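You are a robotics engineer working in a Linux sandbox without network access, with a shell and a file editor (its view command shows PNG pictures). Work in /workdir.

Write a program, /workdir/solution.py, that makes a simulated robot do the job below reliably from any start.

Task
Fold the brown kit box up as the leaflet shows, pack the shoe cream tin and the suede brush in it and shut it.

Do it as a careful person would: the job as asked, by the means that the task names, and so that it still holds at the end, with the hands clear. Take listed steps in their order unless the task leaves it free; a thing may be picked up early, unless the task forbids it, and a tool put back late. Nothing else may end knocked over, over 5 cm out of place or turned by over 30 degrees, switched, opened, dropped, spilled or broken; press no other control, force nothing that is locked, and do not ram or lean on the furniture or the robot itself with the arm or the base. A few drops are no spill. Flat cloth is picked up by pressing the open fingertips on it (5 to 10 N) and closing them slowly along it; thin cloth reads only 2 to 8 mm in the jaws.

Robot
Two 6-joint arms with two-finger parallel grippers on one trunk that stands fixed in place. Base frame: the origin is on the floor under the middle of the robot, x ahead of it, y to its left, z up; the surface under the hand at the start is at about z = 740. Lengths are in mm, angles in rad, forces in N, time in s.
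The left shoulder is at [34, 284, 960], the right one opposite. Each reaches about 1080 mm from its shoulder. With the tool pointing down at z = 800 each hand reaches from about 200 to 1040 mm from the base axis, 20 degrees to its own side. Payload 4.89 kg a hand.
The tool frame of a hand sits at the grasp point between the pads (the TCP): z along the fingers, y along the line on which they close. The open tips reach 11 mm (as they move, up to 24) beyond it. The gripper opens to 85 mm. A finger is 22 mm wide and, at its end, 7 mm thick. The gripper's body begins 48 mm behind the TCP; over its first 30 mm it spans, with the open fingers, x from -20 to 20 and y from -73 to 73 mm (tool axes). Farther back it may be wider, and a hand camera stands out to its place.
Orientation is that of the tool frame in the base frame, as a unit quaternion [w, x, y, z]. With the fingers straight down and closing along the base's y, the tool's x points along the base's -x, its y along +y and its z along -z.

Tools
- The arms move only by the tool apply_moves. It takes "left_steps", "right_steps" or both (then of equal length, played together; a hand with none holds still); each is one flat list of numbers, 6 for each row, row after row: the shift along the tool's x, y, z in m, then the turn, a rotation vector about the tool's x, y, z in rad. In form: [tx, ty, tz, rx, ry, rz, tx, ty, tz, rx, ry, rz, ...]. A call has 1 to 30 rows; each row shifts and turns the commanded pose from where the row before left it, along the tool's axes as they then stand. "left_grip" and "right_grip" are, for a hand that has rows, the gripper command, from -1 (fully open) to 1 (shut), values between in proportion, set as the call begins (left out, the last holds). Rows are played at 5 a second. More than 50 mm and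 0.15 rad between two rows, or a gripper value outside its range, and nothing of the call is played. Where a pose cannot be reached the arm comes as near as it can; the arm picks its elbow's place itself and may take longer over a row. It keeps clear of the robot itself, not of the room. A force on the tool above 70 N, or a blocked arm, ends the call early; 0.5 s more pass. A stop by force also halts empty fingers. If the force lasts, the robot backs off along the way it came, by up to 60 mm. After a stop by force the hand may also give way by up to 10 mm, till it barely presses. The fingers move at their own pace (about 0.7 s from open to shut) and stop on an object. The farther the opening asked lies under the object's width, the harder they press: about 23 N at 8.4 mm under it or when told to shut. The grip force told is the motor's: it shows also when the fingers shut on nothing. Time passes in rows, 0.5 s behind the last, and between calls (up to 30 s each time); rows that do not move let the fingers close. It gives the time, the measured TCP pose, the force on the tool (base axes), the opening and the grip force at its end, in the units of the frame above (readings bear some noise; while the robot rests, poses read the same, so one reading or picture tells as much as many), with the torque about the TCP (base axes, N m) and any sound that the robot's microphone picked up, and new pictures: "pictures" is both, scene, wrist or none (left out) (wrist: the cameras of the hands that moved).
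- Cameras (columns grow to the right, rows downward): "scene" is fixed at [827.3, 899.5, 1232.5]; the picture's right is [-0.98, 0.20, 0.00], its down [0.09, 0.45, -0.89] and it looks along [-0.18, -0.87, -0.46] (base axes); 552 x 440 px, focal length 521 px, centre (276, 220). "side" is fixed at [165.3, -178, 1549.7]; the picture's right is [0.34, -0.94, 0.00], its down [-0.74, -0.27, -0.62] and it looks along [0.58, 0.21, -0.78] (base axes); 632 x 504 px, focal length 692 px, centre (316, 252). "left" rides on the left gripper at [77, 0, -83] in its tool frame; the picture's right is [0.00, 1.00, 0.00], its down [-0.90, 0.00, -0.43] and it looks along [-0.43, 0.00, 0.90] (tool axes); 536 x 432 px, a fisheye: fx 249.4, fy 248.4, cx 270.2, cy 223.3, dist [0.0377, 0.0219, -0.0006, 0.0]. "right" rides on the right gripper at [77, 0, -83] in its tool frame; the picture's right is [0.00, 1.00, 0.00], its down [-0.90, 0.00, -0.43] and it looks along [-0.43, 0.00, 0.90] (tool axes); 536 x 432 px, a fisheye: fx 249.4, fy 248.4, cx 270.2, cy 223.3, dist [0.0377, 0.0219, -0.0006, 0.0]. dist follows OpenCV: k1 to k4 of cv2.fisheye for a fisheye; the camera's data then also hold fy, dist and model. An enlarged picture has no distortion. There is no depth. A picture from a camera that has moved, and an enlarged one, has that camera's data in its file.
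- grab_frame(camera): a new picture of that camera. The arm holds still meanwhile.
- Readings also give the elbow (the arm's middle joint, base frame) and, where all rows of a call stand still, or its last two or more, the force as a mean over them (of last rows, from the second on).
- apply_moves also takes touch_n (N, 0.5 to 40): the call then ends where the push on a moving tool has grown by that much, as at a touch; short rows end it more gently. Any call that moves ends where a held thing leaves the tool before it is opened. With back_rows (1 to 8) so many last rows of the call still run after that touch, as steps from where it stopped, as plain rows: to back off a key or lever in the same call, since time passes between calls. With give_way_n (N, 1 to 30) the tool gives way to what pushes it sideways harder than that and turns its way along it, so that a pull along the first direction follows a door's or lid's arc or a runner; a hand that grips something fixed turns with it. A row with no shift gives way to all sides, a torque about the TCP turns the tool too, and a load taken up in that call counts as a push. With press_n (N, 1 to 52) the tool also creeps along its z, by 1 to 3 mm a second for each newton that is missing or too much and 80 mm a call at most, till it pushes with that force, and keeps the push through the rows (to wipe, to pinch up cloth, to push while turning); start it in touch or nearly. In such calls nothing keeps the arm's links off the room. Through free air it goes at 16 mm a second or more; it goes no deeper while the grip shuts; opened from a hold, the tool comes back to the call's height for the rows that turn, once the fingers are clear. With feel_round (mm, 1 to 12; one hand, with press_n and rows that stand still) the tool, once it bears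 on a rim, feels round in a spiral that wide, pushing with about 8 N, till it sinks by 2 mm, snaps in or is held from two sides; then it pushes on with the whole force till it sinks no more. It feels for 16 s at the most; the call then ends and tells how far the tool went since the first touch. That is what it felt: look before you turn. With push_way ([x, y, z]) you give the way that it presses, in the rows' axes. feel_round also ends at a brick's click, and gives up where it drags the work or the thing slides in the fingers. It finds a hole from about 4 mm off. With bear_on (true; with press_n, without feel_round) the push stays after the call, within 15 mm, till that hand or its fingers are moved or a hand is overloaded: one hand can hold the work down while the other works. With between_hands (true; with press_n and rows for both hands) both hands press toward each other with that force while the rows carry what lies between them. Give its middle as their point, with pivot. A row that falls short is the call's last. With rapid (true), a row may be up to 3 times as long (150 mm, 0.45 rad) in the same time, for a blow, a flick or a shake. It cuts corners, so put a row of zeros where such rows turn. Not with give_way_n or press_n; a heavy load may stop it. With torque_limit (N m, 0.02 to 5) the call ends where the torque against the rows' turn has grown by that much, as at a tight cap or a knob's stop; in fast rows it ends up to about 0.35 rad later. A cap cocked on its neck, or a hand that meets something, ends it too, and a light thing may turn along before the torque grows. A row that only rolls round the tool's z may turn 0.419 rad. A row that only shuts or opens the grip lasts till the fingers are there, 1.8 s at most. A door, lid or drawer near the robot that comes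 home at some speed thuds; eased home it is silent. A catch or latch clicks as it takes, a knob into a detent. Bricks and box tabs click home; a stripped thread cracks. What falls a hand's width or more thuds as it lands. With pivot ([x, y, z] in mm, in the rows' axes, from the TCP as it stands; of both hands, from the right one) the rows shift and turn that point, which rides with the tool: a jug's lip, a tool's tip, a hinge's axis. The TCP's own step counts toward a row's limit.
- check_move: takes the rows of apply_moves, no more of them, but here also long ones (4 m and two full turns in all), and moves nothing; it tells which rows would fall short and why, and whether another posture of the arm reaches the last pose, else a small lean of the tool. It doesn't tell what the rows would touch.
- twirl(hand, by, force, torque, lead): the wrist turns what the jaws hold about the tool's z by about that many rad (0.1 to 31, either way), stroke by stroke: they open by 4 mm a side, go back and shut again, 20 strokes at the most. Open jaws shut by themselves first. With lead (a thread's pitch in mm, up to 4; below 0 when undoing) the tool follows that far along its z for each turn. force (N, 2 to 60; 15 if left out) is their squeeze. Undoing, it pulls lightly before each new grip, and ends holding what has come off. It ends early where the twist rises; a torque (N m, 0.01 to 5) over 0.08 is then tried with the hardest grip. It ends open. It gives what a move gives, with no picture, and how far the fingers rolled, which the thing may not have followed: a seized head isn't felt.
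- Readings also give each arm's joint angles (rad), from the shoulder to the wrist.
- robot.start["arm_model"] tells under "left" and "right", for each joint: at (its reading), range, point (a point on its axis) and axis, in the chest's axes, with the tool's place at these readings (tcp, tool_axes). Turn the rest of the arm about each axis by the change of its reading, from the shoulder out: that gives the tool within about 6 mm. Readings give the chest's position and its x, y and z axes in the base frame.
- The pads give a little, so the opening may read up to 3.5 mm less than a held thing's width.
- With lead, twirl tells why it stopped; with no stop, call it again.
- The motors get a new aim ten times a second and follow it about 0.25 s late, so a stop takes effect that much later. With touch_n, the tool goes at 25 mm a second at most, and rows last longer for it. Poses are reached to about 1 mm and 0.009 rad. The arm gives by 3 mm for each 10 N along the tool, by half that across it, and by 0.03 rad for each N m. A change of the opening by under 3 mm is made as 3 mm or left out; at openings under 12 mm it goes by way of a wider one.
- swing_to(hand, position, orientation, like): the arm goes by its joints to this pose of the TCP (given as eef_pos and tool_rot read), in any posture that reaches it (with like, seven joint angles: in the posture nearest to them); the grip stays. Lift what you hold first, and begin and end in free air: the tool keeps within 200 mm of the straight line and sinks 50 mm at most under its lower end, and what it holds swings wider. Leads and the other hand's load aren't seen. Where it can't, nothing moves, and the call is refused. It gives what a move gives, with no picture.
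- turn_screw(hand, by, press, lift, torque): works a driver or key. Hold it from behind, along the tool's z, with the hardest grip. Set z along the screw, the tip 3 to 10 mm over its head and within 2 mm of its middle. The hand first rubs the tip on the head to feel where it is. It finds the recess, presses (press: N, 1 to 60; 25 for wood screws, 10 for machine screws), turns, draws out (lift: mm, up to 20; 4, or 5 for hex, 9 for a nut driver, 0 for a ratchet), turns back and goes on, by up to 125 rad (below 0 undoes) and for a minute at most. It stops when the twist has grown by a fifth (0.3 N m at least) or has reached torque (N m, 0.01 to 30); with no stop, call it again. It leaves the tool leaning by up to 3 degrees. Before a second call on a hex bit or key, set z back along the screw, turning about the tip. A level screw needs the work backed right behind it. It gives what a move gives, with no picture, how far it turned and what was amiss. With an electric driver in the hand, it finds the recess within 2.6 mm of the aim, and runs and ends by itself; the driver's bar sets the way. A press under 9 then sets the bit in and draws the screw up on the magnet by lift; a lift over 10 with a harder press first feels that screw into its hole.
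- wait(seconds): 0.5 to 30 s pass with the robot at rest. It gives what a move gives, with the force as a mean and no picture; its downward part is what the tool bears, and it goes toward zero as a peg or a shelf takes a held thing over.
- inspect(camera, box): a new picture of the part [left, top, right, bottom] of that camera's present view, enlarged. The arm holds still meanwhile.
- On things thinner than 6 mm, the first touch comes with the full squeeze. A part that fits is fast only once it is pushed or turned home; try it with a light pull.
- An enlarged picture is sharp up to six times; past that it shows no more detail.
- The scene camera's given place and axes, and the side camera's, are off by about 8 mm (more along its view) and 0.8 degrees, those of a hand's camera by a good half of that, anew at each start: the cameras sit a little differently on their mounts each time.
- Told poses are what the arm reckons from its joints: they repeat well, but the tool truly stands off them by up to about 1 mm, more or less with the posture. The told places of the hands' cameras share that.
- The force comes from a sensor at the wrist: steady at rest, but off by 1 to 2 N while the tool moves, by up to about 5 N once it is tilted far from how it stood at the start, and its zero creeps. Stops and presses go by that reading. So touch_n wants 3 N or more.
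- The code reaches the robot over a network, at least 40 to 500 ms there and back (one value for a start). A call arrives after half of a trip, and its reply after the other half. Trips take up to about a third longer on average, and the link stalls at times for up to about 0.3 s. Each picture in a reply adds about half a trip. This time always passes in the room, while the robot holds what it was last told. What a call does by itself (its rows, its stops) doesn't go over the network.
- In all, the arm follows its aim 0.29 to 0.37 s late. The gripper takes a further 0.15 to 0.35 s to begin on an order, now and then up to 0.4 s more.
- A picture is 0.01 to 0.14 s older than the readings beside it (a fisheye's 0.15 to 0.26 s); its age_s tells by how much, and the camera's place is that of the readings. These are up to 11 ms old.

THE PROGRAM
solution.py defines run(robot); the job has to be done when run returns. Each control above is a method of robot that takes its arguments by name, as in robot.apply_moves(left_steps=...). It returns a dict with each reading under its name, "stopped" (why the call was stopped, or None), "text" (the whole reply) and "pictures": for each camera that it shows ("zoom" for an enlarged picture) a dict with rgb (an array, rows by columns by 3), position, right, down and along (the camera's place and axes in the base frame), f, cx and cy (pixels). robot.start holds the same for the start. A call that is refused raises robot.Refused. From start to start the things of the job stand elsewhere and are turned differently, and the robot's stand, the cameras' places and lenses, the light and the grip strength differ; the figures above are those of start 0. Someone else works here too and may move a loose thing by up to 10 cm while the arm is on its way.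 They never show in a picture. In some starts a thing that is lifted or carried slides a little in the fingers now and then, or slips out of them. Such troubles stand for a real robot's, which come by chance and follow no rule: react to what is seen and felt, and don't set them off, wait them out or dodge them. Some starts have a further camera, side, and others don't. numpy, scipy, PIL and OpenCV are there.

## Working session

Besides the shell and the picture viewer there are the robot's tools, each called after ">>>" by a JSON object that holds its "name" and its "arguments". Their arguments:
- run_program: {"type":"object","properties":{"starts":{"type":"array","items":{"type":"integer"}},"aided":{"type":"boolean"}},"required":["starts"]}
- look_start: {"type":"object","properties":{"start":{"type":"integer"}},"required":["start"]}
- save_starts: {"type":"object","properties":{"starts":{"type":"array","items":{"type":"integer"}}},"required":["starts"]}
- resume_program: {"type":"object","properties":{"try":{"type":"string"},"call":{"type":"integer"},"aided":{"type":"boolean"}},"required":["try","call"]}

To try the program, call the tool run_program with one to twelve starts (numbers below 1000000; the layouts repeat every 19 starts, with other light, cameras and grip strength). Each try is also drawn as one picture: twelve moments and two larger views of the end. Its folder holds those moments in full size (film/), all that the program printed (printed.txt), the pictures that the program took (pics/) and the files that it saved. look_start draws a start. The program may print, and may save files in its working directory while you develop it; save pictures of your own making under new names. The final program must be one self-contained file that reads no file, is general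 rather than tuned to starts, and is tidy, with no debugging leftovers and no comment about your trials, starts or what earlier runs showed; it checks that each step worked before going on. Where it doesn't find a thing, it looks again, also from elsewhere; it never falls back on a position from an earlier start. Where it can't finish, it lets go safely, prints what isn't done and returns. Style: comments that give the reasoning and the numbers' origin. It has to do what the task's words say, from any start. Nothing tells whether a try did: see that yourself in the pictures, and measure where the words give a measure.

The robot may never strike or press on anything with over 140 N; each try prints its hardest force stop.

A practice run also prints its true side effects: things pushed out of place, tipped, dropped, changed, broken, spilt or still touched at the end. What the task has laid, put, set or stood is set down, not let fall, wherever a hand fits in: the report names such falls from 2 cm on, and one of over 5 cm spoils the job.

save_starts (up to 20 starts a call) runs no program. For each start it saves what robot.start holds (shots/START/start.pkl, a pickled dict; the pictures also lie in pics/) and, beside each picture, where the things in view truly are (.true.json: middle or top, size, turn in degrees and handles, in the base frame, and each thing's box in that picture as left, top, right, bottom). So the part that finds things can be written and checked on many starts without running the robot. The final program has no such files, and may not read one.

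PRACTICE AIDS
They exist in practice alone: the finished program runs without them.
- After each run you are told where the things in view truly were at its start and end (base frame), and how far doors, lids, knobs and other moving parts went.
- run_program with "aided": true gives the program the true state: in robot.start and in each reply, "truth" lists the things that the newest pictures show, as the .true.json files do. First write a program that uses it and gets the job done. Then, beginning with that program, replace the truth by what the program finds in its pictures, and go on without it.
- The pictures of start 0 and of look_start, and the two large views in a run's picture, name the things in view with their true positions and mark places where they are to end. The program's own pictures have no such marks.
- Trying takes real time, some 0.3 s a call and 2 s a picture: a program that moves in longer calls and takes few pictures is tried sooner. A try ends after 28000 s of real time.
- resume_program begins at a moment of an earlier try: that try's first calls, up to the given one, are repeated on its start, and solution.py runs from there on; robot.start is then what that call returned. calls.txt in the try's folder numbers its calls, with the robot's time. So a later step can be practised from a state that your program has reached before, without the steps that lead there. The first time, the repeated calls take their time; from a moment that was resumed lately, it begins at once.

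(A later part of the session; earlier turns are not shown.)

View /workdir/tmp/m.png

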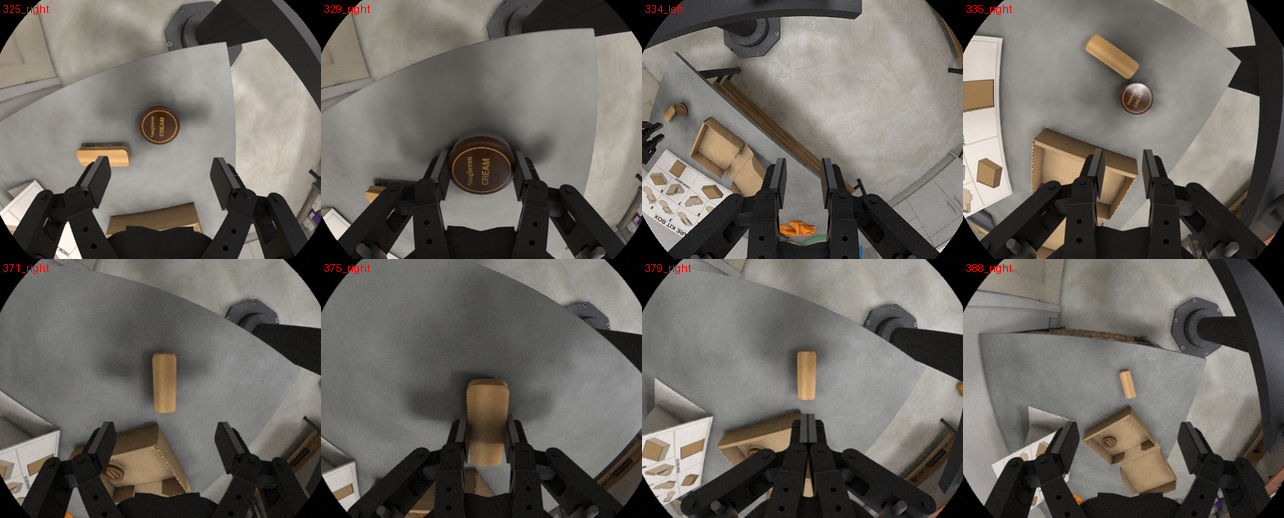

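>>> {"name": "run_program", "arguments": {"starts": [124,125,126,127,128,129,130,131,132,133,134,135], "aided": false}}

```text
start 124: the program ran to its end; ended at 890 s after 393 calls; force stops 0; side effects: none; picture: runs/065_start124/film.png
truly, at the start (base frame, mm): brown kit box middle [652.0, 113.0, 741.0], turned -13.0 degrees; shoe cream tin middle [443.0, -56.0, 750.0], turned -157.0 degrees; brown kit box inside top [653.0, 115.0, 743.0], turned -13.0 degrees; suede brush middle [498.0, -171.0, 752.0], turned 35.0 degrees; brown kit box lid middle [700.0, 317.0, 741.0], turned to -0.0 degrees (shut 90.0, open 0.0); brown kit box left lid wing middle [592.0, 346.0, 741.0], turned to 0.0 degrees (shut 90.0, open 0.0); brown kit box lid flap middle [722.0, 412.0, 741.0], turned to 0.0 degrees (shut 90.0, open 0.0); brown kit box inner wall middle [614.0, -47.0, 741.0], turned to -0.0 degrees (shut 90.0, open 0.0); brown kit box back wall middle [677.0, 218.0, 741.0], turned to -0.0 degrees (shut 90.0, open 0.0); brown kit box wall top middle [621.0, -19.0, 741.0], turned to -0.0 degrees (shut 90.0, open 0.0); brown kit box right lid wing middle [809.0, 295.0, 741.0], turned to 0.0 degrees (shut 90.0, open 0.0); brown kit box left back ear middle [558.0, 245.0, 741.0], turned to 0.0 degrees (shut 90.0, open 0.0); brown kit box front wall middle [628.0, 9.0, 741.0], turned to -0.0 degrees (shut 90.0, open 0.0); brown kit box left front ear middle [509.0, 37.0, 741.0], turned to -0.0 degrees (shut 90.0, open 0.0); brown kit box right back ear middle [795.0, 189.0, 741.0], turned to 0.0 degrees (shut 90.0, open 0.0); brown kit box right front ear middle [746.0, -19.0, 741.0], turned to -0.0 degrees (shut 90.0, open 0.0)
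truly, at the end (base frame, mm): brown kit box middle [650.0, 108.0, 741.0], turned -14.0 degrees; shoe cream tin middle [694.0, 97.0, 753.0], turned -21.0 degrees; brown kit box inside top [650.0, 109.0, 743.0], turned -14.0 degrees; suede brush middle [614.0, 114.0, 755.0], turned -103.0 degrees; brown kit box wall top middle [632.0, 31.0, 792.0], turned to 90.6 degrees (shut 90.0, open 0.0); brown kit box lid middle [652.0, 115.0, 792.0], turned to 92.5 degrees (shut 90.0, open 0.0); brown kit box lid flap middle [634.0, 39.0, 771.0], turned to 87.1 degrees (shut 90.0, open 0.0); brown kit box inner wall middle [633.0, 35.0, 767.0], turned to 88.6 degrees (shut 90.0, open 0.0); brown kit box front wall middle [631.0, 28.0, 767.0], turned to 89.4 degrees (shut 90.0, open 0.0); brown kit box right front ear middle [697.0, 16.0, 767.0], turned to 89.6 degrees (shut 90.0, open 0.0); brown kit box left front ear middle [567.0, 47.0, 767.0], turned to 89.6 degrees (shut 90.0, open 0.0); brown kit box right lid wing middle [740.0, 90.0, 773.0], turned to 90.5 degrees (shut 90.0, open 0.0); brown kit box left lid wing middle [563.0, 133.0, 773.0], turned to 93.3 degrees (shut 90.0, open 0.0); brown kit box right side middle [744.0, 85.0, 767.0], turned to 89.3 degrees (shut 90.0, open 0.0); brown kit box left side middle [556.0, 130.0, 767.0], turned to 90.7 degrees (shut 90.0, open 0.0); brown kit box back wall middle [669.0, 188.0, 767.0], turned to 87.5 degrees (shut 90.0, open 0.0)
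truly, parts that move: brown kit box lid turns from 90 (shut) to 0 (open) degrees: -0 at the start, -0.6 to 92.6 on the way, 92.5 at the end; brown kit box left lid wing turns from 90 (shut) to 0 (open) degrees: 0 at the start, 0 to 169.5 on the way, 93.3 at the end; brown kit box lid flap turns from 90 (shut) to 0 (open) degrees: 0 at the start, 0 to 119.1 on the way, 87.1 at the end; brown kit box inner wall turns from 90 (shut) to 0 (open) degrees: -0 at the start, -0 to 108.7 on the way, 88.6 at the end; brown kit box back wall turns from 90 (shut) to 0 (open) degrees: -0 at the start, -0 to 90.5 on the way, 87.5 at the end; brown kit box wall top turns from 90 (shut) to 0 (open) degrees: -0 at the start, -0 to 98.5 on the way, 90.6 at the end; brown kit box right lid wing turns from 90 (shut) to 0 (open) degrees: 0 at the start, 0 to 165.1 on the way, 90.5 at the end; brown kit box left back ear turns from 90 (shut) to 0 (open) degrees: 0 at the start, -23.6 to 160.8 on the way, 89.6 at the end
suede brush packed: the jaws have missed the suede brush
The box is folded, packed and shut.

start 125: the program ran to its end; ended at 768 s after 377 calls; force stops 0; side effects: none; picture: runs/065_start125/film.png
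truly, at the start (base frame, mm): brown kit box middle [626.0, 165.0, 741.0], turned -75.0 degrees; shoe cream tin middle [402.0, 22.0, 750.0], turned -144.0 degrees; brown kit box inside top [627.0, 165.0, 743.0], turned -75.0 degrees; suede brush middle [507.0, -76.0, 752.0], turned -6.0 degrees; leaflet middle [862.0, -92.0, 873.0], turned -148.0 degrees; brown kit box left side middle [593.0, 283.0, 741.0], turned to 0.0 degrees (shut 90.0, open 0.0); brown kit box left back ear middle [697.0, 311.0, 741.0], turned to 0.0 degrees (shut 90.0, open 0.0); brown kit box left front ear middle [490.0, 254.0, 741.0], turned to -0.0 degrees (shut 90.0, open 0.0); brown kit box left lid wing middle [801.0, 329.0, 741.0], turned to 0.0 degrees (shut 90.0, open 0.0); brown kit box back wall middle [729.0, 193.0, 741.0], turned to -0.0 degrees (shut 90.0, open 0.0); brown kit box lid middle [828.0, 220.0, 741.0], turned to 0.0 degrees (shut 90.0, open 0.0); brown kit box front wall middle [522.0, 137.0, 741.0], turned to -0.0 degrees (shut 90.0, open 0.0); brown kit box right front ear middle [554.0, 19.0, 741.0], turned to -0.0 degrees (shut 90.0, open 0.0); brown kit box right side middle [658.0, 47.0, 741.0], turned to 0.0 degrees (shut 90.0, open 0.0); brown kit box wall top middle [494.0, 129.0, 741.0], turned to -0.0 degrees (shut 90.0, open 0.0); brown kit box inner wall middle [467.0, 122.0, 741.0], turned to -0.0 degrees (shut 90.0, open 0.0)
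truly, at the end (base frame, mm): brown kit box middle [518.0, 137.0, 741.0], turned -74.0 degrees; shoe cream tin middle [530.0, 93.0, 753.0], turned -67.0 degrees; brown kit box inside top [519.0, 137.0, 743.0], turned -74.0 degrees; suede brush middle [509.0, 173.0, 755.0], turned 17.0 degrees; brown kit box wall top middle [443.0, 115.0, 793.0], turned to 89.3 degrees (shut 90.0, open 0.0); brown kit box lid middle [525.0, 139.0, 792.0], turned to 92.5 degrees (shut 90.0, open 0.0); brown kit box lid flap middle [450.0, 117.0, 771.0], turned to 87.1 degrees (shut 90.0, open 0.0); brown kit box inner wall middle [446.0, 116.0, 768.0], turned to 89.9 degrees (shut 90.0, open 0.0); brown kit box front wall middle [439.0, 114.0, 767.0], turned to 89.4 degrees (shut 90.0, open 0.0); brown kit box right front ear middle [461.0, 50.0, 767.0], turned to 89.6 degrees (shut 90.0, open 0.0); brown kit box left front ear middle [424.0, 179.0, 767.0], turned to 89.6 degrees (shut 90.0, open 0.0); brown kit box right lid wing middle [548.0, 49.0, 773.0], turned to 89.5 degrees (shut 90.0, open 0.0); brown kit box left lid wing middle [496.0, 226.0, 773.0], turned to 90.7 degrees (shut 90.0, open 0.0); brown kit box right side middle [545.0, 44.0, 767.0], turned to 90.8 degrees (shut 90.0, open 0.0); brown kit box left side middle [491.0, 229.0, 767.0], turned to 89.9 degrees (shut 90.0, open 0.0); brown kit box back wall middle [597.0, 160.0, 767.0], turned to 87.5 degrees (shut 90.0, open 0.0)
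truly, parts that move: brown kit box left side turns from 90 (shut) to 0 (open) degrees: 0 at the start, 0 to 144.2 on the way, 89.9 at the end; brown kit box left back ear turns from 90 (shut) to 0 (open) degrees: 0 at the start, -21.8 to 162.1 on the way, 89.4 at the end; brown kit box left front ear turns from 90 (shut) to 0 (open) degrees: -0 at the start, -21.8 to 161.9 on the way, 89.6 at the end; brown kit box left lid wing turns from 90 (shut) to 0 (open) degrees: 0 at the start, 0 to 166.4 on the way, 90.7 at the end; brown kit box back wall turns from 90 (shut) to 0 (open) degrees: -0 at the start, -0 to 90.5 on the way, 87.5 at the end; brown kit box lid turns from 90 (shut) to 0 (open) degrees: 0 at the start, -0.6 to 92.5 on the way, 92.5 at the end; brown kit box front wall turns from 90 (shut) to 0 (open) degrees: -0 at the start, -0 to 91.3 on the way, 89.4 at the end; brown kit box right front ear turns from 90 (shut) to 0 (open) degrees: -0 at the start, -16.4 to 163 on the way, 89.6 at the end
The box is folded, packed and shut.

start 126: the program ran to its end; ended at 912 s after 410 calls; force stops 0; side effects: none; picture: runs/065_start126/film.png
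truly, at the start (base frame, mm): brown kit box middle [662.0, 108.0, 741.0], turned -55.0 degrees; shoe cream tin middle [406.0, -55.0, 750.0], turned -131.0 degrees; brown kit box inside top [663.0, 109.0, 743.0], turned -55.0 degrees; suede brush middle [493.0, -112.0, 752.0], turned 170.0 degrees; brown kit box left back ear middle [680.0, 269.0, 741.0], turned to 0.0 degrees (shut 90.0, open 0.0); brown kit box left side middle [592.0, 208.0, 741.0], turned to 0.0 degrees (shut 90.0, open 0.0); brown kit box left lid wing middle [772.0, 321.0, 741.0], turned to 0.0 degrees (shut 90.0, open 0.0); brown kit box left front ear middle [504.0, 146.0, 741.0], turned to -0.0 degrees (shut 90.0, open 0.0); brown kit box back wall middle [750.0, 169.0, 741.0], turned to -0.0 degrees (shut 90.0, open 0.0); brown kit box lid middle [834.0, 228.0, 741.0], turned to 0.0 degrees (shut 90.0, open 0.0); brown kit box right front ear middle [644.0, -54.0, 741.0], turned to -0.0 degrees (shut 90.0, open 0.0); leaflet middle [843.0, -141.0, 873.0], turned -150.0 degrees; brown kit box front wall middle [574.0, 46.0, 741.0], turned to -0.0 degrees (shut 90.0, open 0.0); brown kit box inner wall middle [527.0, 14.0, 741.0], turned to -0.0 degrees (shut 90.0, open 0.0); brown kit box wall top middle [551.0, 30.0, 741.0], turned to -0.0 degrees (shut 90.0, open 0.0); brown kit box lid flap middle [913.0, 284.0, 741.0], turned to 0.0 degrees (shut 90.0, open 0.0)
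truly, at the end (base frame, mm): brown kit box middle [531.0, 89.0, 741.0], turned -58.0 degrees; shoe cream tin middle [551.0, 53.0, 753.0], turned -78.0 degrees; brown kit box inside top [532.0, 90.0, 743.0], turned -58.0 degrees; suede brush middle [510.0, 122.0, 755.0], turned 32.0 degrees; brown kit box wall top middle [464.0, 47.0, 793.0], turned to 90.1 degrees (shut 90.0, open 0.0); brown kit box lid middle [537.0, 92.0, 792.0], turned to 92.5 degrees (shut 90.0, open 0.0); brown kit box lid flap middle [471.0, 52.0, 771.0], turned to 87.1 degrees (shut 90.0, open 0.0); brown kit box inner wall middle [467.0, 49.0, 767.0], turned to 89.1 degrees (shut 90.0, open 0.0); brown kit box front wall middle [461.0, 46.0, 767.0], turned to 89.4 degrees (shut 90.0, open 0.0); brown kit box left front ear middle [429.0, 105.0, 767.0], turned to 89.6 degrees (shut 90.0, open 0.0); brown kit box right front ear middle [499.0, -9.0, 766.0], turned to 89.6 degrees (shut 90.0, open 0.0); brown kit box left lid wing middle [486.0, 169.0, 773.0], turned to 90.4 degrees (shut 90.0, open 0.0); brown kit box right lid wing middle [582.0, 13.0, 773.0], turned to 90.7 degrees (shut 90.0, open 0.0); brown kit box left side middle [480.0, 171.0, 767.0], turned to 89.9 degrees (shut 90.0, open 0.0); brown kit box right side middle [581.0, 7.0, 767.0], turned to 91.1 degrees (shut 90.0, open 0.0); brown kit box back wall middle [601.0, 132.0, 767.0], turned to 87.5 degrees (shut 90.0, open 0.0)
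truly, parts that move: brown kit box left back ear turns from 90 (shut) to 0 (open) degrees: 0 at the start, -17.7 to 165.2 on the way, 89.4 at the end; brown kit box left side turns from 90 (shut) to 0 (open) degrees: 0 at the start, 0 to 142.7 on the way, 89.9 at the end; brown kit box left lid wing turns from 90 (shut) to 0 (open) degrees: 0 at the start, 0 to 165.1 on the way, 90.4 at the end; brown kit box left front ear turns from 90 (shut) to 0 (open) degrees: -0 at the start, -17.8 to 168.4 on the way, 89.6 at the end; brown kit box back wall turns from 90 (shut) to 0 (open) degrees: -0 at the start, -0.2 to 90.5 on the way, 87.5 at the end; brown kit box lid turns from 90 (shut) to 0 (open) degrees: 0 at the start, -0.7 to 92.5 on the way, 92.5 at the end; brown kit box right front ear turns from 90 (shut) to 0 (open) degrees: -0 at the start, -17.2 to 162.8 on the way, 89.6 at the end; brown kit box front wall turns from 90 (shut) to 0 (open) degrees: -0 at the start, -0 to 91.3 on the way, 89.4 at the end
shoe cream tin packed: the jaws have missed the shoe cream tin
The box is folded, packed and shut.

start 127: the program ran to its end; ended at 909 s after 381 calls; force stops 0; side effects: none; picture: runs/065_start127/film.png
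truly, at the start (base frame, mm): brown kit box middle [711.0, 156.0, 741.0], turned -62.0 degrees; shoe cream tin middle [524.0, -30.0, 750.0], turned -145.0 degrees; brown kit box inside top [713.0, 157.0, 743.0], turned -62.0 degrees; suede brush middle [713.0, -100.0, 752.0], turned -55.0 degrees; brown kit box left front ear middle [559.0, 214.0, 741.0], turned to -0.0 degrees (shut 90.0, open 0.0); brown kit box left side middle [654.0, 264.0, 741.0], turned to -0.0 degrees (shut 90.0, open 0.0); brown kit box right front ear middle [673.0, -2.0, 741.0], turned to -0.0 degrees (shut 90.0, open 0.0); brown kit box front wall middle [616.0, 106.0, 741.0], turned to -0.0 degrees (shut 90.0, open 0.0); brown kit box left back ear middle [749.0, 313.0, 741.0], turned to 0.0 degrees (shut 90.0, open 0.0); brown kit box wall top middle [591.0, 93.0, 741.0], turned to -0.0 degrees (shut 90.0, open 0.0); brown kit box inner wall middle [565.0, 79.0, 741.0], turned to -0.0 degrees (shut 90.0, open 0.0); brown kit box back wall middle [806.0, 206.0, 741.0], turned to -0.0 degrees (shut 90.0, open 0.0); brown kit box right side middle [768.0, 48.0, 741.0], turned to 0.0 degrees (shut 90.0, open 0.0); brown kit box left lid wing middle [848.0, 353.0, 741.0], turned to 0.0 degrees (shut 90.0, open 0.0); brown kit box lid middle [897.0, 253.0, 741.0], turned to 0.0 degrees (shut 90.0, open 0.0); brown kit box right back ear middle [862.0, 97.0, 741.0], turned to 0.0 degrees (shut 90.0, open 0.0)
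truly, at the end (base frame, mm): brown kit box middle [727.0, 49.0, 741.0], turned 18.0 degrees; shoe cream tin middle [768.0, 61.0, 753.0], turned 83.0 degrees; brown kit box inside top [726.0, 50.0, 743.0], turned 18.0 degrees; suede brush middle [691.0, 35.0, 755.0], turned -72.0 degrees; brown kit box wall top middle [751.0, -26.0, 793.0], turned to 89.6 degrees (shut 90.0, open 0.0); brown kit box lid middle [724.0, 55.0, 792.0], turned to 92.5 degrees (shut 90.0, open 0.0); brown kit box lid flap middle [749.0, -18.0, 771.0], turned to 87.1 degrees (shut 90.0, open 0.0); brown kit box inner wall middle [750.0, -22.0, 767.0], turned to 89.6 degrees (shut 90.0, open 0.0); brown kit box front wall middle [752.0, -29.0, 767.0], turned to 89.4 degrees (shut 90.0, open 0.0); brown kit box left front ear middle [688.0, -47.0, 766.0], turned to 89.6 degrees (shut 90.0, open 0.0); brown kit box right front ear middle [815.0, -5.0, 766.0], turned to 89.6 degrees (shut 90.0, open 0.0); brown kit box left lid wing middle [639.0, 24.0, 773.0], turned to 92.4 degrees (shut 90.0, open 0.0); brown kit box right lid wing middle [812.0, 81.0, 773.0], turned to 92.0 degrees (shut 90.0, open 0.0); brown kit box left side middle [635.0, 18.0, 767.0], turned to 91.2 degrees (shut 90.0, open 0.0); brown kit box right side middle [818.0, 79.0, 767.0], turned to 91.1 degrees (shut 90.0, open 0.0); brown kit box back wall middle [700.0, 127.0, 767.0], turned to 87.5 degrees (shut 90.0, open 0.0)
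truly, parts that move: brown kit box left front ear turns from 90 (shut) to 0 (open) degrees: -0 at the start, -24.4 to 166.6 on the way, 89.6 at the end; brown kit box left side turns from 90 (shut) to 0 (open) degrees: -0 at the start, -0 to 145.2 on the way, 91.2 at the end; brown kit box right front ear turns from 90 (shut) to 0 (open) degrees: -0 at the start, -17.2 to 166.1 on the way, 89.6 at the end; brown kit box front wall turns from 90 (shut) to 0 (open) degrees: -0 at the start, -0 to 91.3 on the way, 89.4 at the end; brown kit box left back ear turns from 90 (shut) to 0 (open) degrees: 0 at the start, -24.4 to 162.3 on the way, 89.5 at the end; brown kit box wall top turns from 90 (shut) to 0 (open) degrees: -0 at the start, -0 to 98.5 on the way, 89.6 at the end; brown kit box inner wall turns from 90 (shut) to 0 (open) degrees: -0 at the start, -0 to 108.9 on the way, 89.6 at the end; brown kit box back wall turns from 90 (shut) to 0 (open) degrees: -0 at the start, -0 to 90.5 on the way, 87.5 at the end
The box is folded, packed and shut.

start 128: the program ran to its end; ended at 820 s after 365 calls; force stops 0; side effects: none; picture: runs/065_start128/film.png
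truly, at the start (base frame, mm): brown kit box middle [697.0, 6.0, 741.0], turned -53.0 degrees; shoe cream tin middle [445.0, -166.0, 750.0], turned -126.0 degrees; brown kit box inside top [698.0, 7.0, 743.0], turned -53.0 degrees; suede brush middle [588.0, -245.0, 752.0], turned 109.0 degrees; brown kit box left back ear middle [709.0, 167.0, 741.0], turned to 0.0 degrees (shut 90.0, open 0.0); brown kit box left side middle [623.0, 104.0, 741.0], turned to 0.0 degrees (shut 90.0, open 0.0); brown kit box left lid wing middle [800.0, 223.0, 741.0], turned to 0.0 degrees (shut 90.0, open 0.0); brown kit box back wall middle [782.0, 70.0, 741.0], turned to -0.0 degrees (shut 90.0, open 0.0); brown kit box lid middle [864.0, 131.0, 741.0], turned to 0.0 degrees (shut 90.0, open 0.0); brown kit box right front ear middle [684.0, -156.0, 741.0], turned to -0.0 degrees (shut 90.0, open 0.0); brown kit box left front ear middle [537.0, 39.0, 741.0], turned to -0.0 degrees (shut 90.0, open 0.0); brown kit box inner wall middle [565.0, -93.0, 741.0], turned to -0.0 degrees (shut 90.0, open 0.0); brown kit box wall top middle [587.0, -76.0, 741.0], turned to -0.0 degrees (shut 90.0, open 0.0); brown kit box lid flap middle [942.0, 190.0, 741.0], turned to 0.0 degrees (shut 90.0, open 0.0); brown kit box front wall middle [611.0, -58.0, 741.0], turned to -0.0 degrees (shut 90.0, open 0.0); leaflet middle [872.0, -255.0, 873.0], turned -148.0 degrees
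truly, at the end (base frame, mm): brown kit box middle [686.0, 4.0, 741.0], turned -55.0 degrees; shoe cream tin middle [710.0, -36.0, 753.0], turned -31.0 degrees; brown kit box inside top [687.0, 5.0, 743.0], turned -55.0 degrees; suede brush middle [664.0, 32.0, 755.0], turned 35.0 degrees; brown kit box wall top middle [622.0, -41.0, 792.0], turned to 90.6 degrees (shut 90.0, open 0.0); brown kit box lid middle [692.0, 8.0, 792.0], turned to 92.5 degrees (shut 90.0, open 0.0); brown kit box lid flap middle [629.0, -36.0, 771.0], turned to 87.1 degrees (shut 90.0, open 0.0); brown kit box inner wall middle [625.0, -39.0, 767.0], turned to 88.7 degrees (shut 90.0, open 0.0); brown kit box front wall middle [619.0, -43.0, 767.0], turned to 89.4 degrees (shut 90.0, open 0.0); brown kit box right front ear middle [661.0, -96.0, 767.0], turned to 89.6 degrees (shut 90.0, open 0.0); brown kit box left front ear middle [583.0, 14.0, 767.0], turned to 89.6 degrees (shut 90.0, open 0.0); brown kit box left lid wing middle [637.0, 81.0, 773.0], turned to 91.6 degrees (shut 90.0, open 0.0); brown kit box right lid wing middle [742.0, -69.0, 773.0], turned to 90.7 degrees (shut 90.0, open 0.0); brown kit box left side middle [631.0, 83.0, 767.0], turned to 90.8 degrees (shut 90.0, open 0.0); brown kit box right side middle [742.0, -75.0, 767.0], turned to 89.3 degrees (shut 90.0, open 0.0); brown kit box back wall middle [754.0, 52.0, 767.0], turned to 87.5 degrees (shut 90.0, open 0.0)
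truly, parts that move: brown kit box left back ear turns from 90 (shut) to 0 (open) degrees: 0 at the start, -23.4 to 165.7 on the way, 89.5 at the end; brown kit box left side turns from 90 (shut) to 0 (open) degrees: 0 at the start, 0 to 144.8 on the way, 90.8 at the end; brown kit box left lid wing turns from 90 (shut) to 0 (open) degrees: 0 at the start, 0 to 163.9 on the way, 91.6 at the end; brown kit box back wall turns from 90 (shut) to 0 (open) degrees: -0 at the start, -0.1 to 90.5 on the way, 87.5 at the end; brown kit box lid turns from 90 (shut) to 0 (open) degrees: 0 at the start, -0.5 to 92.5 on the way, 92.5 at the end; brown kit box right front ear turns from 90 (shut) to 0 (open) degrees: -0 at the start, -17 to 162.8 on the way, 89.6 at the end; brown kit box left front ear turns from 90 (shut) to 0 (open) degrees: -0 at the start, -23.4 to 162.5 on the way, 89.6 at the end; brown kit box inner wall turns from 90 (shut) to 0 (open) degrees: -0 at the start, -0 to 109.4 on the way, 88.7 at the end
The box is folded, packed and shut.

start 129: the program ran to its end; ended at 873 s after 369 calls; force stops 0; side effects: none; picture: runs/065_start129/film.png
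truly, at the start (base frame, mm): brown kit box middle [622.0, 68.0, 741.0], turned -54.0 degrees; shoe cream tin middle [335.0, -33.0, 750.0], turned -142.0 degrees; brown kit box inside top [623.0, 69.0, 743.0], turned -54.0 degrees; suede brush middle [436.0, -123.0, 752.0], turned 87.0 degrees; brown kit box left side middle [549.0, 166.0, 741.0], turned to 0.0 degrees (shut 90.0, open 0.0); brown kit box left back ear middle [635.0, 230.0, 741.0], turned to 0.0 degrees (shut 90.0, open 0.0); brown kit box left front ear middle [463.0, 102.0, 741.0], turned to -0.0 degrees (shut 90.0, open 0.0); brown kit box right front ear middle [608.0, -94.0, 741.0], turned to -0.0 degrees (shut 90.0, open 0.0); brown kit box left lid wing middle [727.0, 284.0, 741.0], turned to 0.0 degrees (shut 90.0, open 0.0); leaflet middle [842.0, -91.0, 873.0], turned -138.0 degrees; brown kit box back wall middle [708.0, 132.0, 741.0], turned to -0.0 degrees (shut 90.0, open 0.0); brown kit box right side middle [695.0, -30.0, 741.0], turned to 0.0 degrees (shut 90.0, open 0.0); brown kit box inner wall middle [490.0, -30.0, 741.0], turned to -0.0 degrees (shut 90.0, open 0.0); brown kit box wall top middle [512.0, -13.0, 741.0], turned to -0.0 degrees (shut 90.0, open 0.0); brown kit box front wall middle [536.0, 4.0, 741.0], turned to -0.0 degrees (shut 90.0, open 0.0); brown kit box lid middle [790.0, 192.0, 741.0], turned to 0.0 degrees (shut 90.0, open 0.0)
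truly, at the end (base frame, mm): brown kit box middle [591.0, 123.0, 741.0], turned -54.0 degrees; shoe cream tin middle [616.0, 87.0, 753.0], turned -46.0 degrees; brown kit box inside top [593.0, 124.0, 743.0], turned -54.0 degrees; suede brush middle [568.0, 152.0, 755.0], turned 36.0 degrees; brown kit box wall top middle [528.0, 76.0, 793.0], turned to 90.4 degrees (shut 90.0, open 0.0); brown kit box lid middle [597.0, 127.0, 792.0], turned to 92.5 degrees (shut 90.0, open 0.0); brown kit box lid flap middle [535.0, 81.0, 771.0], turned to 87.2 degrees (shut 90.0, open 0.0); brown kit box inner wall middle [531.0, 79.0, 767.0], turned to 88.8 degrees (shut 90.0, open 0.0); brown kit box front wall middle [525.0, 74.0, 767.0], turned to 89.4 degrees (shut 90.0, open 0.0); brown kit box right front ear middle [568.0, 22.0, 767.0], turned to 89.6 degrees (shut 90.0, open 0.0); brown kit box left front ear middle [489.0, 130.0, 767.0], turned to 89.6 degrees (shut 90.0, open 0.0); brown kit box right lid wing middle [648.0, 51.0, 773.0], turned to 92.8 degrees (shut 90.0, open 0.0); brown kit box left lid wing middle [541.0, 198.0, 773.0], turned to 92.8 degrees (shut 90.0, open 0.0); brown kit box right side middle [649.0, 45.0, 767.0], turned to 89.3 degrees (shut 90.0, open 0.0); brown kit box left side middle [535.0, 200.0, 767.0], turned to 90.5 degrees (shut 90.0, open 0.0); brown kit box back wall middle [658.0, 171.0, 767.0], turned to 87.5 degrees (shut 90.0, open 0.0)
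truly, parts that move: brown kit box left side turns from 90 (shut) to 0 (open) degrees: 0 at the start, 0 to 143.8 on the way, 90.5 at the end; brown kit box left back ear turns from 90 (shut) to 0 (open) degrees: 0 at the start, -20.6 to 163.3 on the way, 89.6 at the end; brown kit box left front ear turns from 90 (shut) to 0 (open) degrees: -0 at the start, -20.7 to 166.3 on the way, 89.6 at the end; brown kit box right front ear turns from 90 (shut) to 0 (open) degrees: -0 at the start, -19 to 169.6 on the way, 89.6 at the end; brown kit box left lid wing turns from 90 (shut) to 0 (open) degrees: 0 at the start, 0 to 165.8 on the way, 92.8 at the end; brown kit box back wall turns from 90 (shut) to 0 (open) degrees: -0 at the start, -0 to 90.5 on the way, 87.5 at the end; brown kit box right side turns from 90 (shut) to 0 (open) degrees: 0 at the start, 0 to 143.2 on the way, 89.3 at the end; brown kit box inner wall turns from 90 (shut) to 0 (open) degrees: -0 at the start, -0 to 109.6 on the way, 88.8 at the end
The box is folded, packed and shut.

start 130: the program ran to its end; ended at 778 s after 353 calls; force stops 1, the hardest at 70 N; side effects: none; picture: runs/065_start130/film.png
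truly, at the start (base frame, mm): brown kit box middle [681.0, 167.0, 741.0], turned -51.0 degrees; shoe cream tin middle [439.0, 59.0, 750.0], turned -159.0 degrees; brown kit box inside top [682.0, 168.0, 743.0], turned -51.0 degrees; suede brush middle [524.0, -5.0, 752.0], turned -64.0 degrees; brown kit box right front ear middle [673.0, 5.0, 741.0], turned to -0.0 degrees (shut 90.0, open 0.0); brown kit box inner wall middle [552.0, 65.0, 741.0], turned to -0.0 degrees (shut 90.0, open 0.0); brown kit box wall top middle [574.0, 83.0, 741.0], turned to -0.0 degrees (shut 90.0, open 0.0); brown kit box left back ear middle [688.0, 329.0, 741.0], turned to 0.0 degrees (shut 90.0, open 0.0); brown kit box front wall middle [597.0, 101.0, 741.0], turned to -0.0 degrees (shut 90.0, open 0.0); brown kit box left lid wing middle [777.0, 387.0, 741.0], turned to 0.0 degrees (shut 90.0, open 0.0); brown kit box left side middle [604.0, 263.0, 741.0], turned to 0.0 degrees (shut 90.0, open 0.0); brown kit box back wall middle [764.0, 234.0, 741.0], turned to -0.0 degrees (shut 90.0, open 0.0); brown kit box lid middle [844.0, 298.0, 741.0], turned to 0.0 degrees (shut 90.0, open 0.0); brown kit box right side middle [757.0, 72.0, 741.0], turned to 0.0 degrees (shut 90.0, open 0.0); brown kit box left front ear middle [520.0, 196.0, 741.0], turned to -0.0 degrees (shut 90.0, open 0.0); brown kit box lid flap middle [921.0, 359.0, 741.0], turned to 0.0 degrees (shut 90.0, open 0.0)
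truly, at the end (base frame, mm): brown kit box middle [658.0, 275.0, 741.0], turned 5.0 degrees; shoe cream tin middle [439.0, 59.0, 750.0], turned -159.0 degrees; brown kit box inside top [658.0, 277.0, 743.0], turned 5.0 degrees; suede brush middle [459.0, -23.0, 752.0], turned -68.0 degrees; brown kit box left side middle [557.0, 265.0, 767.0], turned to 79.7 degrees (shut 90.0, open 0.0); brown kit box left back ear middle [578.0, 348.0, 772.0], turned to 86.0 degrees (shut 90.0, open 0.0); brown kit box left front ear middle [593.0, 195.0, 772.0], turned to 98.5 degrees (shut 90.0, open 0.0); brown kit box inner wall middle [667.0, 180.0, 794.0], turned to 57.0 degrees (shut 90.0, open 0.0); brown kit box wall top middle [669.0, 157.0, 780.0], turned to 54.3 degrees (shut 90.0, open 0.0); brown kit box back wall middle [648.0, 382.0, 742.0], turned to 0.1 degrees (shut 90.0, open 0.0); brown kit box front wall middle [667.0, 175.0, 759.0], turned to 43.2 degrees (shut 90.0, open 0.0); brown kit box right back ear middle [724.0, 362.0, 772.0], turned to 85.7 degrees (shut 90.0, open 0.0); brown kit box right front ear middle [738.0, 203.0, 772.0], turned to 88.4 degrees (shut 90.0, open 0.0); brown kit box right side middle [759.0, 284.0, 767.0], turned to 79.1 degrees (shut 90.0, open 0.0); brown kit box left lid wing middle [527.0, 476.0, 742.0], turned to 0.0 degrees (shut 90.0, open 0.0); brown kit box lid middle [638.0, 483.0, 742.0], turned to -0.2 degrees (shut 90.0, open 0.0)
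truly, parts that move: brown kit box right front ear turns from 90 (shut) to 0 (open) degrees: -0 at the start, -14.9 to 165.6 on the way, 88.4 at the end; brown kit box inner wall turns from 90 (shut) to 0 (open) degrees: -0 at the start, -0 to 110.4 on the way, 57 at the end; brown kit box wall top turns from 90 (shut) to 0 (open) degrees: -0 at the start, -0 to 97.5 on the way, 54.3 at the end; brown kit box left back ear turns from 90 (shut) to 0 (open) degrees: 0 at the start, -18 to 162.5 on the way, 86 at the end; brown kit box front wall turns from 90 (shut) to 0 (open) degrees: -0 at the start, -0 to 92.3 on the way, 43.2 at the end; brown kit box left lid wing turns from 90 (shut) to 0 (open) degrees: 0 at the start, 0 to 0 on the way, 0 at the end; brown kit box left side turns from 90 (shut) to 0 (open) degrees: 0 at the start, 0 to 142.8 on the way, 79.7 at the end; brown kit box back wall turns from 90 (shut) to 0 (open) degrees: -0 at the start, -0.9 to 0.9 on the way, 0.1 at the end
front wall up and rolled over: not yet
front wall up and rolled over: not yet
front wall up and rolled over: the right hand was stopped in row 4 (right hand): the force on the tool passed its limit at 70 N (the readings are from after the stop); the commanded pose is now the measured one
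front wall up and rolled over: not yet
front wall up and rolled over: not yet
Not done: front wall up and rolled over, back wall up, right lid wing in, left lid wing in, lid flap in, tray set down, shoe cream tin packed, suede brush packed, lid shut, lid pressed home

start 131: the program ran to its end; ended at 761 s after 366 calls; force stops 0; side effects: none; picture: runs/065_start131/film.png
truly, at the start (base frame, mm): brown kit box middle [608.0, 62.0, 741.0], turned -40.0 degrees; shoe cream tin middle [356.0, -87.0, 750.0], turned -150.0 degrees; brown kit box inside top [609.0, 63.0, 743.0], turned -40.0 degrees; suede brush middle [445.0, -137.0, 752.0], turned 124.0 degrees; brown kit box back wall middle [677.0, 144.0, 741.0], turned to -0.0 degrees (shut 90.0, open 0.0); brown kit box left back ear middle [583.0, 222.0, 741.0], turned to 0.0 degrees (shut 90.0, open 0.0); brown kit box lid middle [742.0, 222.0, 741.0], turned to 0.0 degrees (shut 90.0, open 0.0); brown kit box inner wall middle [502.0, -64.0, 741.0], turned to -0.0 degrees (shut 90.0, open 0.0); brown kit box right front ear middle [632.0, -99.0, 741.0], turned to -0.0 degrees (shut 90.0, open 0.0); brown kit box left lid wing middle [659.0, 297.0, 741.0], turned to 0.0 degrees (shut 90.0, open 0.0); brown kit box wall top middle [520.0, -42.0, 741.0], turned to -0.0 degrees (shut 90.0, open 0.0); brown kit box left side middle [514.0, 141.0, 741.0], turned to 0.0 degrees (shut 90.0, open 0.0); brown kit box front wall middle [539.0, -20.0, 741.0], turned to -0.0 degrees (shut 90.0, open 0.0); brown kit box right back ear middle [770.0, 65.0, 741.0], turned to 0.0 degrees (shut 90.0, open 0.0); brown kit box right lid wing middle [830.0, 153.0, 741.0], turned to 0.0 degrees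 (shut 90.0, open 0.0); brown kit box lid flap middle [805.0, 297.0, 741.0], turned to 0.0 degrees (shut 90.0, open 0.0)
truly, at the end (base frame, mm): brown kit box middle [599.0, 58.0, 741.0], turned -41.0 degrees; shoe cream tin middle [631.0, 29.0, 753.0], turned -41.0 degrees; brown kit box inside top [600.0, 59.0, 743.0], turned -41.0 degrees; suede brush middle [570.0, 80.0, 755.0], turned 49.0 degrees; brown kit box wall top middle [548.0, -2.0, 792.0], turned to 91.2 degrees (shut 90.0, open 0.0); brown kit box lid middle [604.0, 63.0, 792.0], turned to 92.6 degrees (shut 90.0, open 0.0); brown kit box lid flap middle [554.0, 4.0, 771.0], turned to 87.1 degrees (shut 90.0, open 0.0); brown kit box inner wall middle [551.0, 1.0, 767.0], turned to 88.0 degrees (shut 90.0, open 0.0); brown kit box front wall middle [546.0, -4.0, 767.0], turned to 89.4 degrees (shut 90.0, open 0.0); brown kit box right front ear middle [599.0, -46.0, 767.0], turned to 89.6 degrees (shut 90.0, open 0.0); brown kit box left front ear middle [498.0, 42.0, 766.0], turned to 89.6 degrees (shut 90.0, open 0.0); brown kit box left lid wing middle [533.0, 120.0, 773.0], turned to 92.0 degrees (shut 90.0, open 0.0); brown kit box right lid wing middle [671.0, 1.0, 773.0], turned to 91.5 degrees (shut 90.0, open 0.0); brown kit box left side middle [527.0, 120.0, 767.0], turned to 91.1 degrees (shut 90.0, open 0.0); brown kit box right side middle [673.0, -5.0, 767.0], turned to 89.3 degrees (shut 90.0, open 0.0); brown kit box back wall middle [653.0, 120.0, 767.0], turned to 87.5 degrees (shut 90.0, open 0.0)
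truly, parts that move: brown kit box back wall turns from 90 (shut) to 0 (open) degrees: -0 at the start, -0 to 90.5 on the way, 87.5 at the end; brown kit box left back ear turns from 90 (shut) to 0 (open) degrees: 0 at the start, -25.9 to 165.4 on the way, 89.5 at the end; brown kit box lid turns from 90 (shut) to 0 (open) degrees: 0 at the start, -0.5 to 92.6 on the way, 92.6 at the end; brown kit box inner wall turns from 90 (shut) to 0 (open) degrees: -0 at the start, -0 to 109.6 on the way, 88 at the end; brown kit box right front ear turns from 90 (shut) to 0 (open) degrees: -0 at the start, -16.6 to 160.6 on the way, 89.6 at the end; brown kit box left lid wing turns from 90 (shut) to 0 (open) degrees: 0 at the start, 0 to 165.9 on the way, 92 at the end; brown kit box wall top turns from 90 (shut) to 0 (open) degrees: -0 at the start, -0.1 to 98.9 on the way, 91.2 at the end; brown kit box left side turns from 90 (shut) to 0 (open) degrees: 0 at the start, 0 to 145.8 on the way, 91.1 at the end
The box is folded, packed and shut.

start 132: the program ran to its end; ended at 1004 s after 417 calls; force stops 0; side effects: none; picture: runs/065_start132/film.png
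truly, at the start (base frame, mm): brown kit box middle [480.0, 155.0, 741.0], turned 31.0 degrees; shoe cream tin middle [479.0, -120.0, 750.0], turned -63.0 degrees; brown kit box inside top [479.0, 157.0, 743.0], turned 31.0 degrees; suede brush middle [623.0, -130.0, 752.0], turned -62.0 degrees; brown kit box right back ear middle [530.0, 310.0, 741.0], turned to 0.0 degrees (shut 90.0, open 0.0); brown kit box right lid wing middle [467.0, 395.0, 741.0], turned to 0.0 degrees (shut 90.0, open 0.0); brown kit box right side middle [585.0, 218.0, 741.0], turned to 0.0 degrees (shut 90.0, open 0.0); brown kit box back wall middle [425.0, 247.0, 741.0], turned to -0.0 degrees (shut 90.0, open 0.0); brown kit box lid middle [372.0, 335.0, 741.0], turned to -0.0 degrees (shut 90.0, open 0.0); leaflet middle [819.0, 258.0, 873.0], turned -93.0 degrees; brown kit box inner wall middle [564.0, 14.0, 741.0], turned to -0.0 degrees (shut 90.0, open 0.0); brown kit box lid flap middle [322.0, 419.0, 741.0], turned to 0.0 degrees (shut 90.0, open 0.0); brown kit box left front ear middle [430.0, 0.0, 741.0], turned to -0.0 degrees (shut 90.0, open 0.0); brown kit box wall top middle [550.0, 38.0, 741.0], turned to -0.0 degrees (shut 90.0, open 0.0); brown kit box right front ear middle [640.0, 126.0, 741.0], turned to -0.0 degrees (shut 90.0, open 0.0); brown kit box front wall middle [535.0, 63.0, 741.0], turned to -0.0 degrees (shut 90.0, open 0.0)
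truly, at the end (base frame, mm): brown kit box middle [480.0, 160.0, 741.0], turned 11.0 degrees; shoe cream tin middle [525.0, 167.0, 753.0], turned 97.0 degrees; brown kit box inside top [480.0, 162.0, 743.0], turned 11.0 degrees; suede brush middle [445.0, 152.0, 755.0], turned -80.0 degrees; brown kit box wall top middle [495.0, 83.0, 792.0], turned to 91.1 degrees (shut 90.0, open 0.0); brown kit box lid middle [479.0, 167.0, 792.0], turned to 92.6 degrees (shut 90.0, open 0.0); brown kit box lid flap middle [493.0, 91.0, 771.0], turned to 87.1 degrees (shut 90.0, open 0.0); brown kit box inner wall middle [494.0, 86.0, 767.0], turned to 88.1 degrees (shut 90.0, open 0.0); brown kit box front wall middle [495.0, 79.0, 767.0], turned to 89.5 degrees (shut 90.0, open 0.0); brown kit box right front ear middle [560.0, 95.0, 766.0], turned to 89.6 degrees (shut 90.0, open 0.0); brown kit box left front ear middle [429.0, 70.0, 767.0], turned to 89.6 degrees (shut 90.0, open 0.0); brown kit box right lid wing middle [570.0, 181.0, 773.0], turned to 90.4 degrees (shut 90.0, open 0.0); brown kit box left lid wing middle [390.0, 147.0, 773.0], turned to 91.8 degrees (shut 90.0, open 0.0); brown kit box right side middle [575.0, 178.0, 767.0], turned to 91.1 degrees (shut 90.0, open 0.0); brown kit box left side middle [386.0, 142.0, 767.0], turned to 90.9 degrees (shut 90.0, open 0.0); brown kit box back wall middle [465.0, 241.0, 767.0], turned to 87.5 degrees (shut 90.0, open 0.0)
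truly, parts that move: brown kit box right back ear turns from 90 (shut) to 0 (open) degrees: 0 at the start, -14 to 165 on the way, 89.5 at the end; brown kit box right lid wing turns from 90 (shut) to 0 (open) degrees: 0 at the start, 0 to 163.8 on the way, 90.4 at the end; brown kit box right side turns from 90 (shut) to 0 (open) degrees: 0 at the start, 0 to 141.4 on the way, 91.1 at the end; brown kit box back wall turns from 90 (shut) to 0 (open) degrees: -0 at the start, -0 to 90.5 on the way, 87.5 at the end; brown kit box lid turns from 90 (shut) to 0 (open) degrees: -0 at the start, -0.6 to 92.6 on the way, 92.6 at the end; brown kit box inner wall turns from 90 (shut) to 0 (open) degrees: -0 at the start, -0 to 108.7 on the way, 88.1 at the end; brown kit box lid flap turns from 90 (shut) to 0 (open) degrees: 0 at the start, 0 to 126.1 on the way, 87.1 at the end; brown kit box left front ear turns from 90 (shut) to 0 (open) degrees: -0 at the start, -24.9 to 165.1 on the way, 89.6 at the end
The box is folded, packed and shut.

start 133: the program ran to its end; ended at 818 s after 394 calls; force stops 0; side effects: none; picture: runs/065_start133/film.png
truly, at the start (base frame, mm): brown kit box middle [744.0, 85.0, 741.0], turned -39.0 degrees; shoe cream tin middle [503.0, -90.0, 750.0], turned -163.0 degrees; brown kit box inside top [746.0, 86.0, 743.0], turned -39.0 degrees; suede brush middle [561.0, -218.0, 752.0], turned -169.0 degrees; brown kit box left front ear middle [582.0, 78.0, 741.0], turned to -0.0 degrees (shut 90.0, open 0.0); brown kit box left side middle [650.0, 162.0, 741.0], turned to 0.0 degrees (shut 90.0, open 0.0); brown kit box left back ear middle [717.0, 245.0, 741.0], turned to 0.0 degrees (shut 90.0, open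 0.0); brown kit box inner wall middle [641.0, -43.0, 741.0], turned to -0.0 degrees (shut 90.0, open 0.0); brown kit box front wall middle [677.0, 2.0, 741.0], turned to -0.0 degrees (shut 90.0, open 0.0); brown kit box wall top middle [659.0, -21.0, 741.0], turned to -0.0 degrees (shut 90.0, open 0.0); brown kit box back wall middle [812.0, 168.0, 741.0], turned to -0.0 degrees (shut 90.0, open 0.0); brown kit box right front ear middle [771.0, -76.0, 741.0], turned to -0.0 degrees (shut 90.0, open 0.0); brown kit box left lid wing middle [792.0, 320.0, 741.0], turned to 0.0 degrees (shut 90.0, open 0.0); leaflet middle [879.0, -190.0, 873.0], turned -138.0 degrees; brown kit box right side middle [839.0, 8.0, 741.0], turned to 0.0 degrees (shut 90.0, open 0.0); brown kit box lid middle [877.0, 247.0, 741.0], turned to 0.0 degrees (shut 90.0, open 0.0)
truly, at the end (base frame, mm): brown kit box middle [677.0, -19.0, 741.0], turned -8.0 degrees; shoe cream tin middle [722.0, -26.0, 753.0], turned -141.0 degrees; brown kit box inside top [678.0, -17.0, 743.0], turned -8.0 degrees; suede brush middle [642.0, -14.0, 755.0], turned 83.0 degrees; brown kit box wall top middle [666.0, -96.0, 793.0], turned to 89.2 degrees (shut 90.0, open 0.0); brown kit box lid middle [678.0, -14.0, 792.0], turned to 90.1 degrees (shut 90.0, open 0.0); brown kit box lid flap middle [667.0, -89.0, 771.0], turned to 90.1 degrees (shut 90.0, open 0.0); brown kit box inner wall middle [667.0, -93.0, 768.0], turned to 90.0 degrees (shut 90.0, open 0.0); brown kit box front wall middle [666.0, -100.0, 767.0], turned to 89.4 degrees (shut 90.0, open 0.0); brown kit box right front ear middle [733.0, -106.0, 767.0], turned to 89.6 degrees (shut 90.0, open 0.0); brown kit box left front ear middle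 [600.0, -87.0, 767.0], turned to 89.6 degrees (shut 90.0, open 0.0); brown kit box right lid wing middle [769.0, -30.0, 773.0], turned to 89.2 degrees (shut 90.0, open 0.0); brown kit box left lid wing middle [587.0, -4.0, 773.0], turned to 91.0 degrees (shut 90.0, open 0.0); brown kit box right side middle [773.0, -32.0, 767.0], turned to 89.2 degrees (shut 90.0, open 0.0); brown kit box left side middle [582.0, -5.0, 767.0], turned to 90.7 degrees (shut 90.0, open 0.0); brown kit box back wall middle [689.0, 62.0, 767.0], turned to 90.0 degrees (shut 90.0, open 0.0)
truly, parts that move: brown kit box left front ear turns from 90 (shut) to 0 (open) degrees: -0 at the start, -24.5 to 163.1 on the way, 89.6 at the end; brown kit box left side turns from 90 (shut) to 0 (open) degrees: 0 at the start, 0 to 145.3 on the way, 90.7 at the end; brown kit box left back ear turns from 90 (shut) to 0 (open) degrees: 0 at the start, -24.5 to 162.5 on the way, 89.6 at the end; brown kit box inner wall turns from 90 (shut) to 0 (open) degrees: -0 at the start, -0 to 110.1 on the way, 90 at the end; brown kit box front wall turns from 90 (shut) to 0 (open) degrees: -0 at the start, -0 to 91.3 on the way, 89.4 at the end; brown kit box wall top turns from 90 (shut) to 0 (open) degrees: -0 at the start, -0.1 to 97.5 on the way, 89.2 at the end; brown kit box back wall turns from 90 (shut) to 0 (open) degrees: -0 at the start, -0.3 to 90.5 on the way, 90 at the end; brown kit box right front ear turns from 90 (shut) to 0 (open) degrees: -0 at the start, -13.6 to 164.3 on the way, 89.6 at the end
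The box is folded, packed and shut.

start 134: the program ran to its end; ended at 747 s after 369 calls; force stops 0; side effects: none; picture: runs/065_start134/film.png
truly, at the start (base frame, mm): brown kit box middle [572.0, 124.0, 741.0], turned -59.0 degrees; shoe cream tin middle [348.0, -55.0, 750.0], turned -171.0 degrees; brown kit box inside top [573.0, 125.0, 743.0], turned -59.0 degrees; suede brush middle [432.0, -131.0, 752.0], turned 176.0 degrees; leaflet middle [754.0, -131.0, 873.0], turned -143.0 degrees; brown kit box left back ear middle [600.0, 284.0, 741.0], turned to 0.0 degrees (shut 90.0, open 0.0); brown kit box left side middle [509.0, 229.0, 741.0], turned to 0.0 degrees (shut 90.0, open 0.0); brown kit box left lid wing middle [697.0, 329.0, 741.0], turned to 0.0 degrees (shut 90.0, open 0.0); brown kit box left front ear middle [417.0, 173.0, 741.0], turned to -0.0 degrees (shut 90.0, open 0.0); brown kit box right front ear middle [542.0, -36.0, 741.0], turned to -0.0 degrees (shut 90.0, open 0.0); brown kit box back wall middle [664.0, 179.0, 741.0], turned to -0.0 degrees (shut 90.0, open 0.0); brown kit box right side middle [635.0, 19.0, 741.0], turned to 0.0 degrees (shut 90.0, open 0.0); brown kit box lid middle [751.0, 232.0, 741.0], turned to 0.0 degrees (shut 90.0, open 0.0); brown kit box front wall middle [480.0, 69.0, 741.0], turned to -0.0 degrees (shut 90.0, open 0.0); brown kit box wall top middle [455.0, 54.0, 741.0], turned to -0.0 degrees (shut 90.0, open 0.0); brown kit box inner wall middle [431.0, 39.0, 741.0], turned to -0.0 degrees (shut 90.0, open 0.0)
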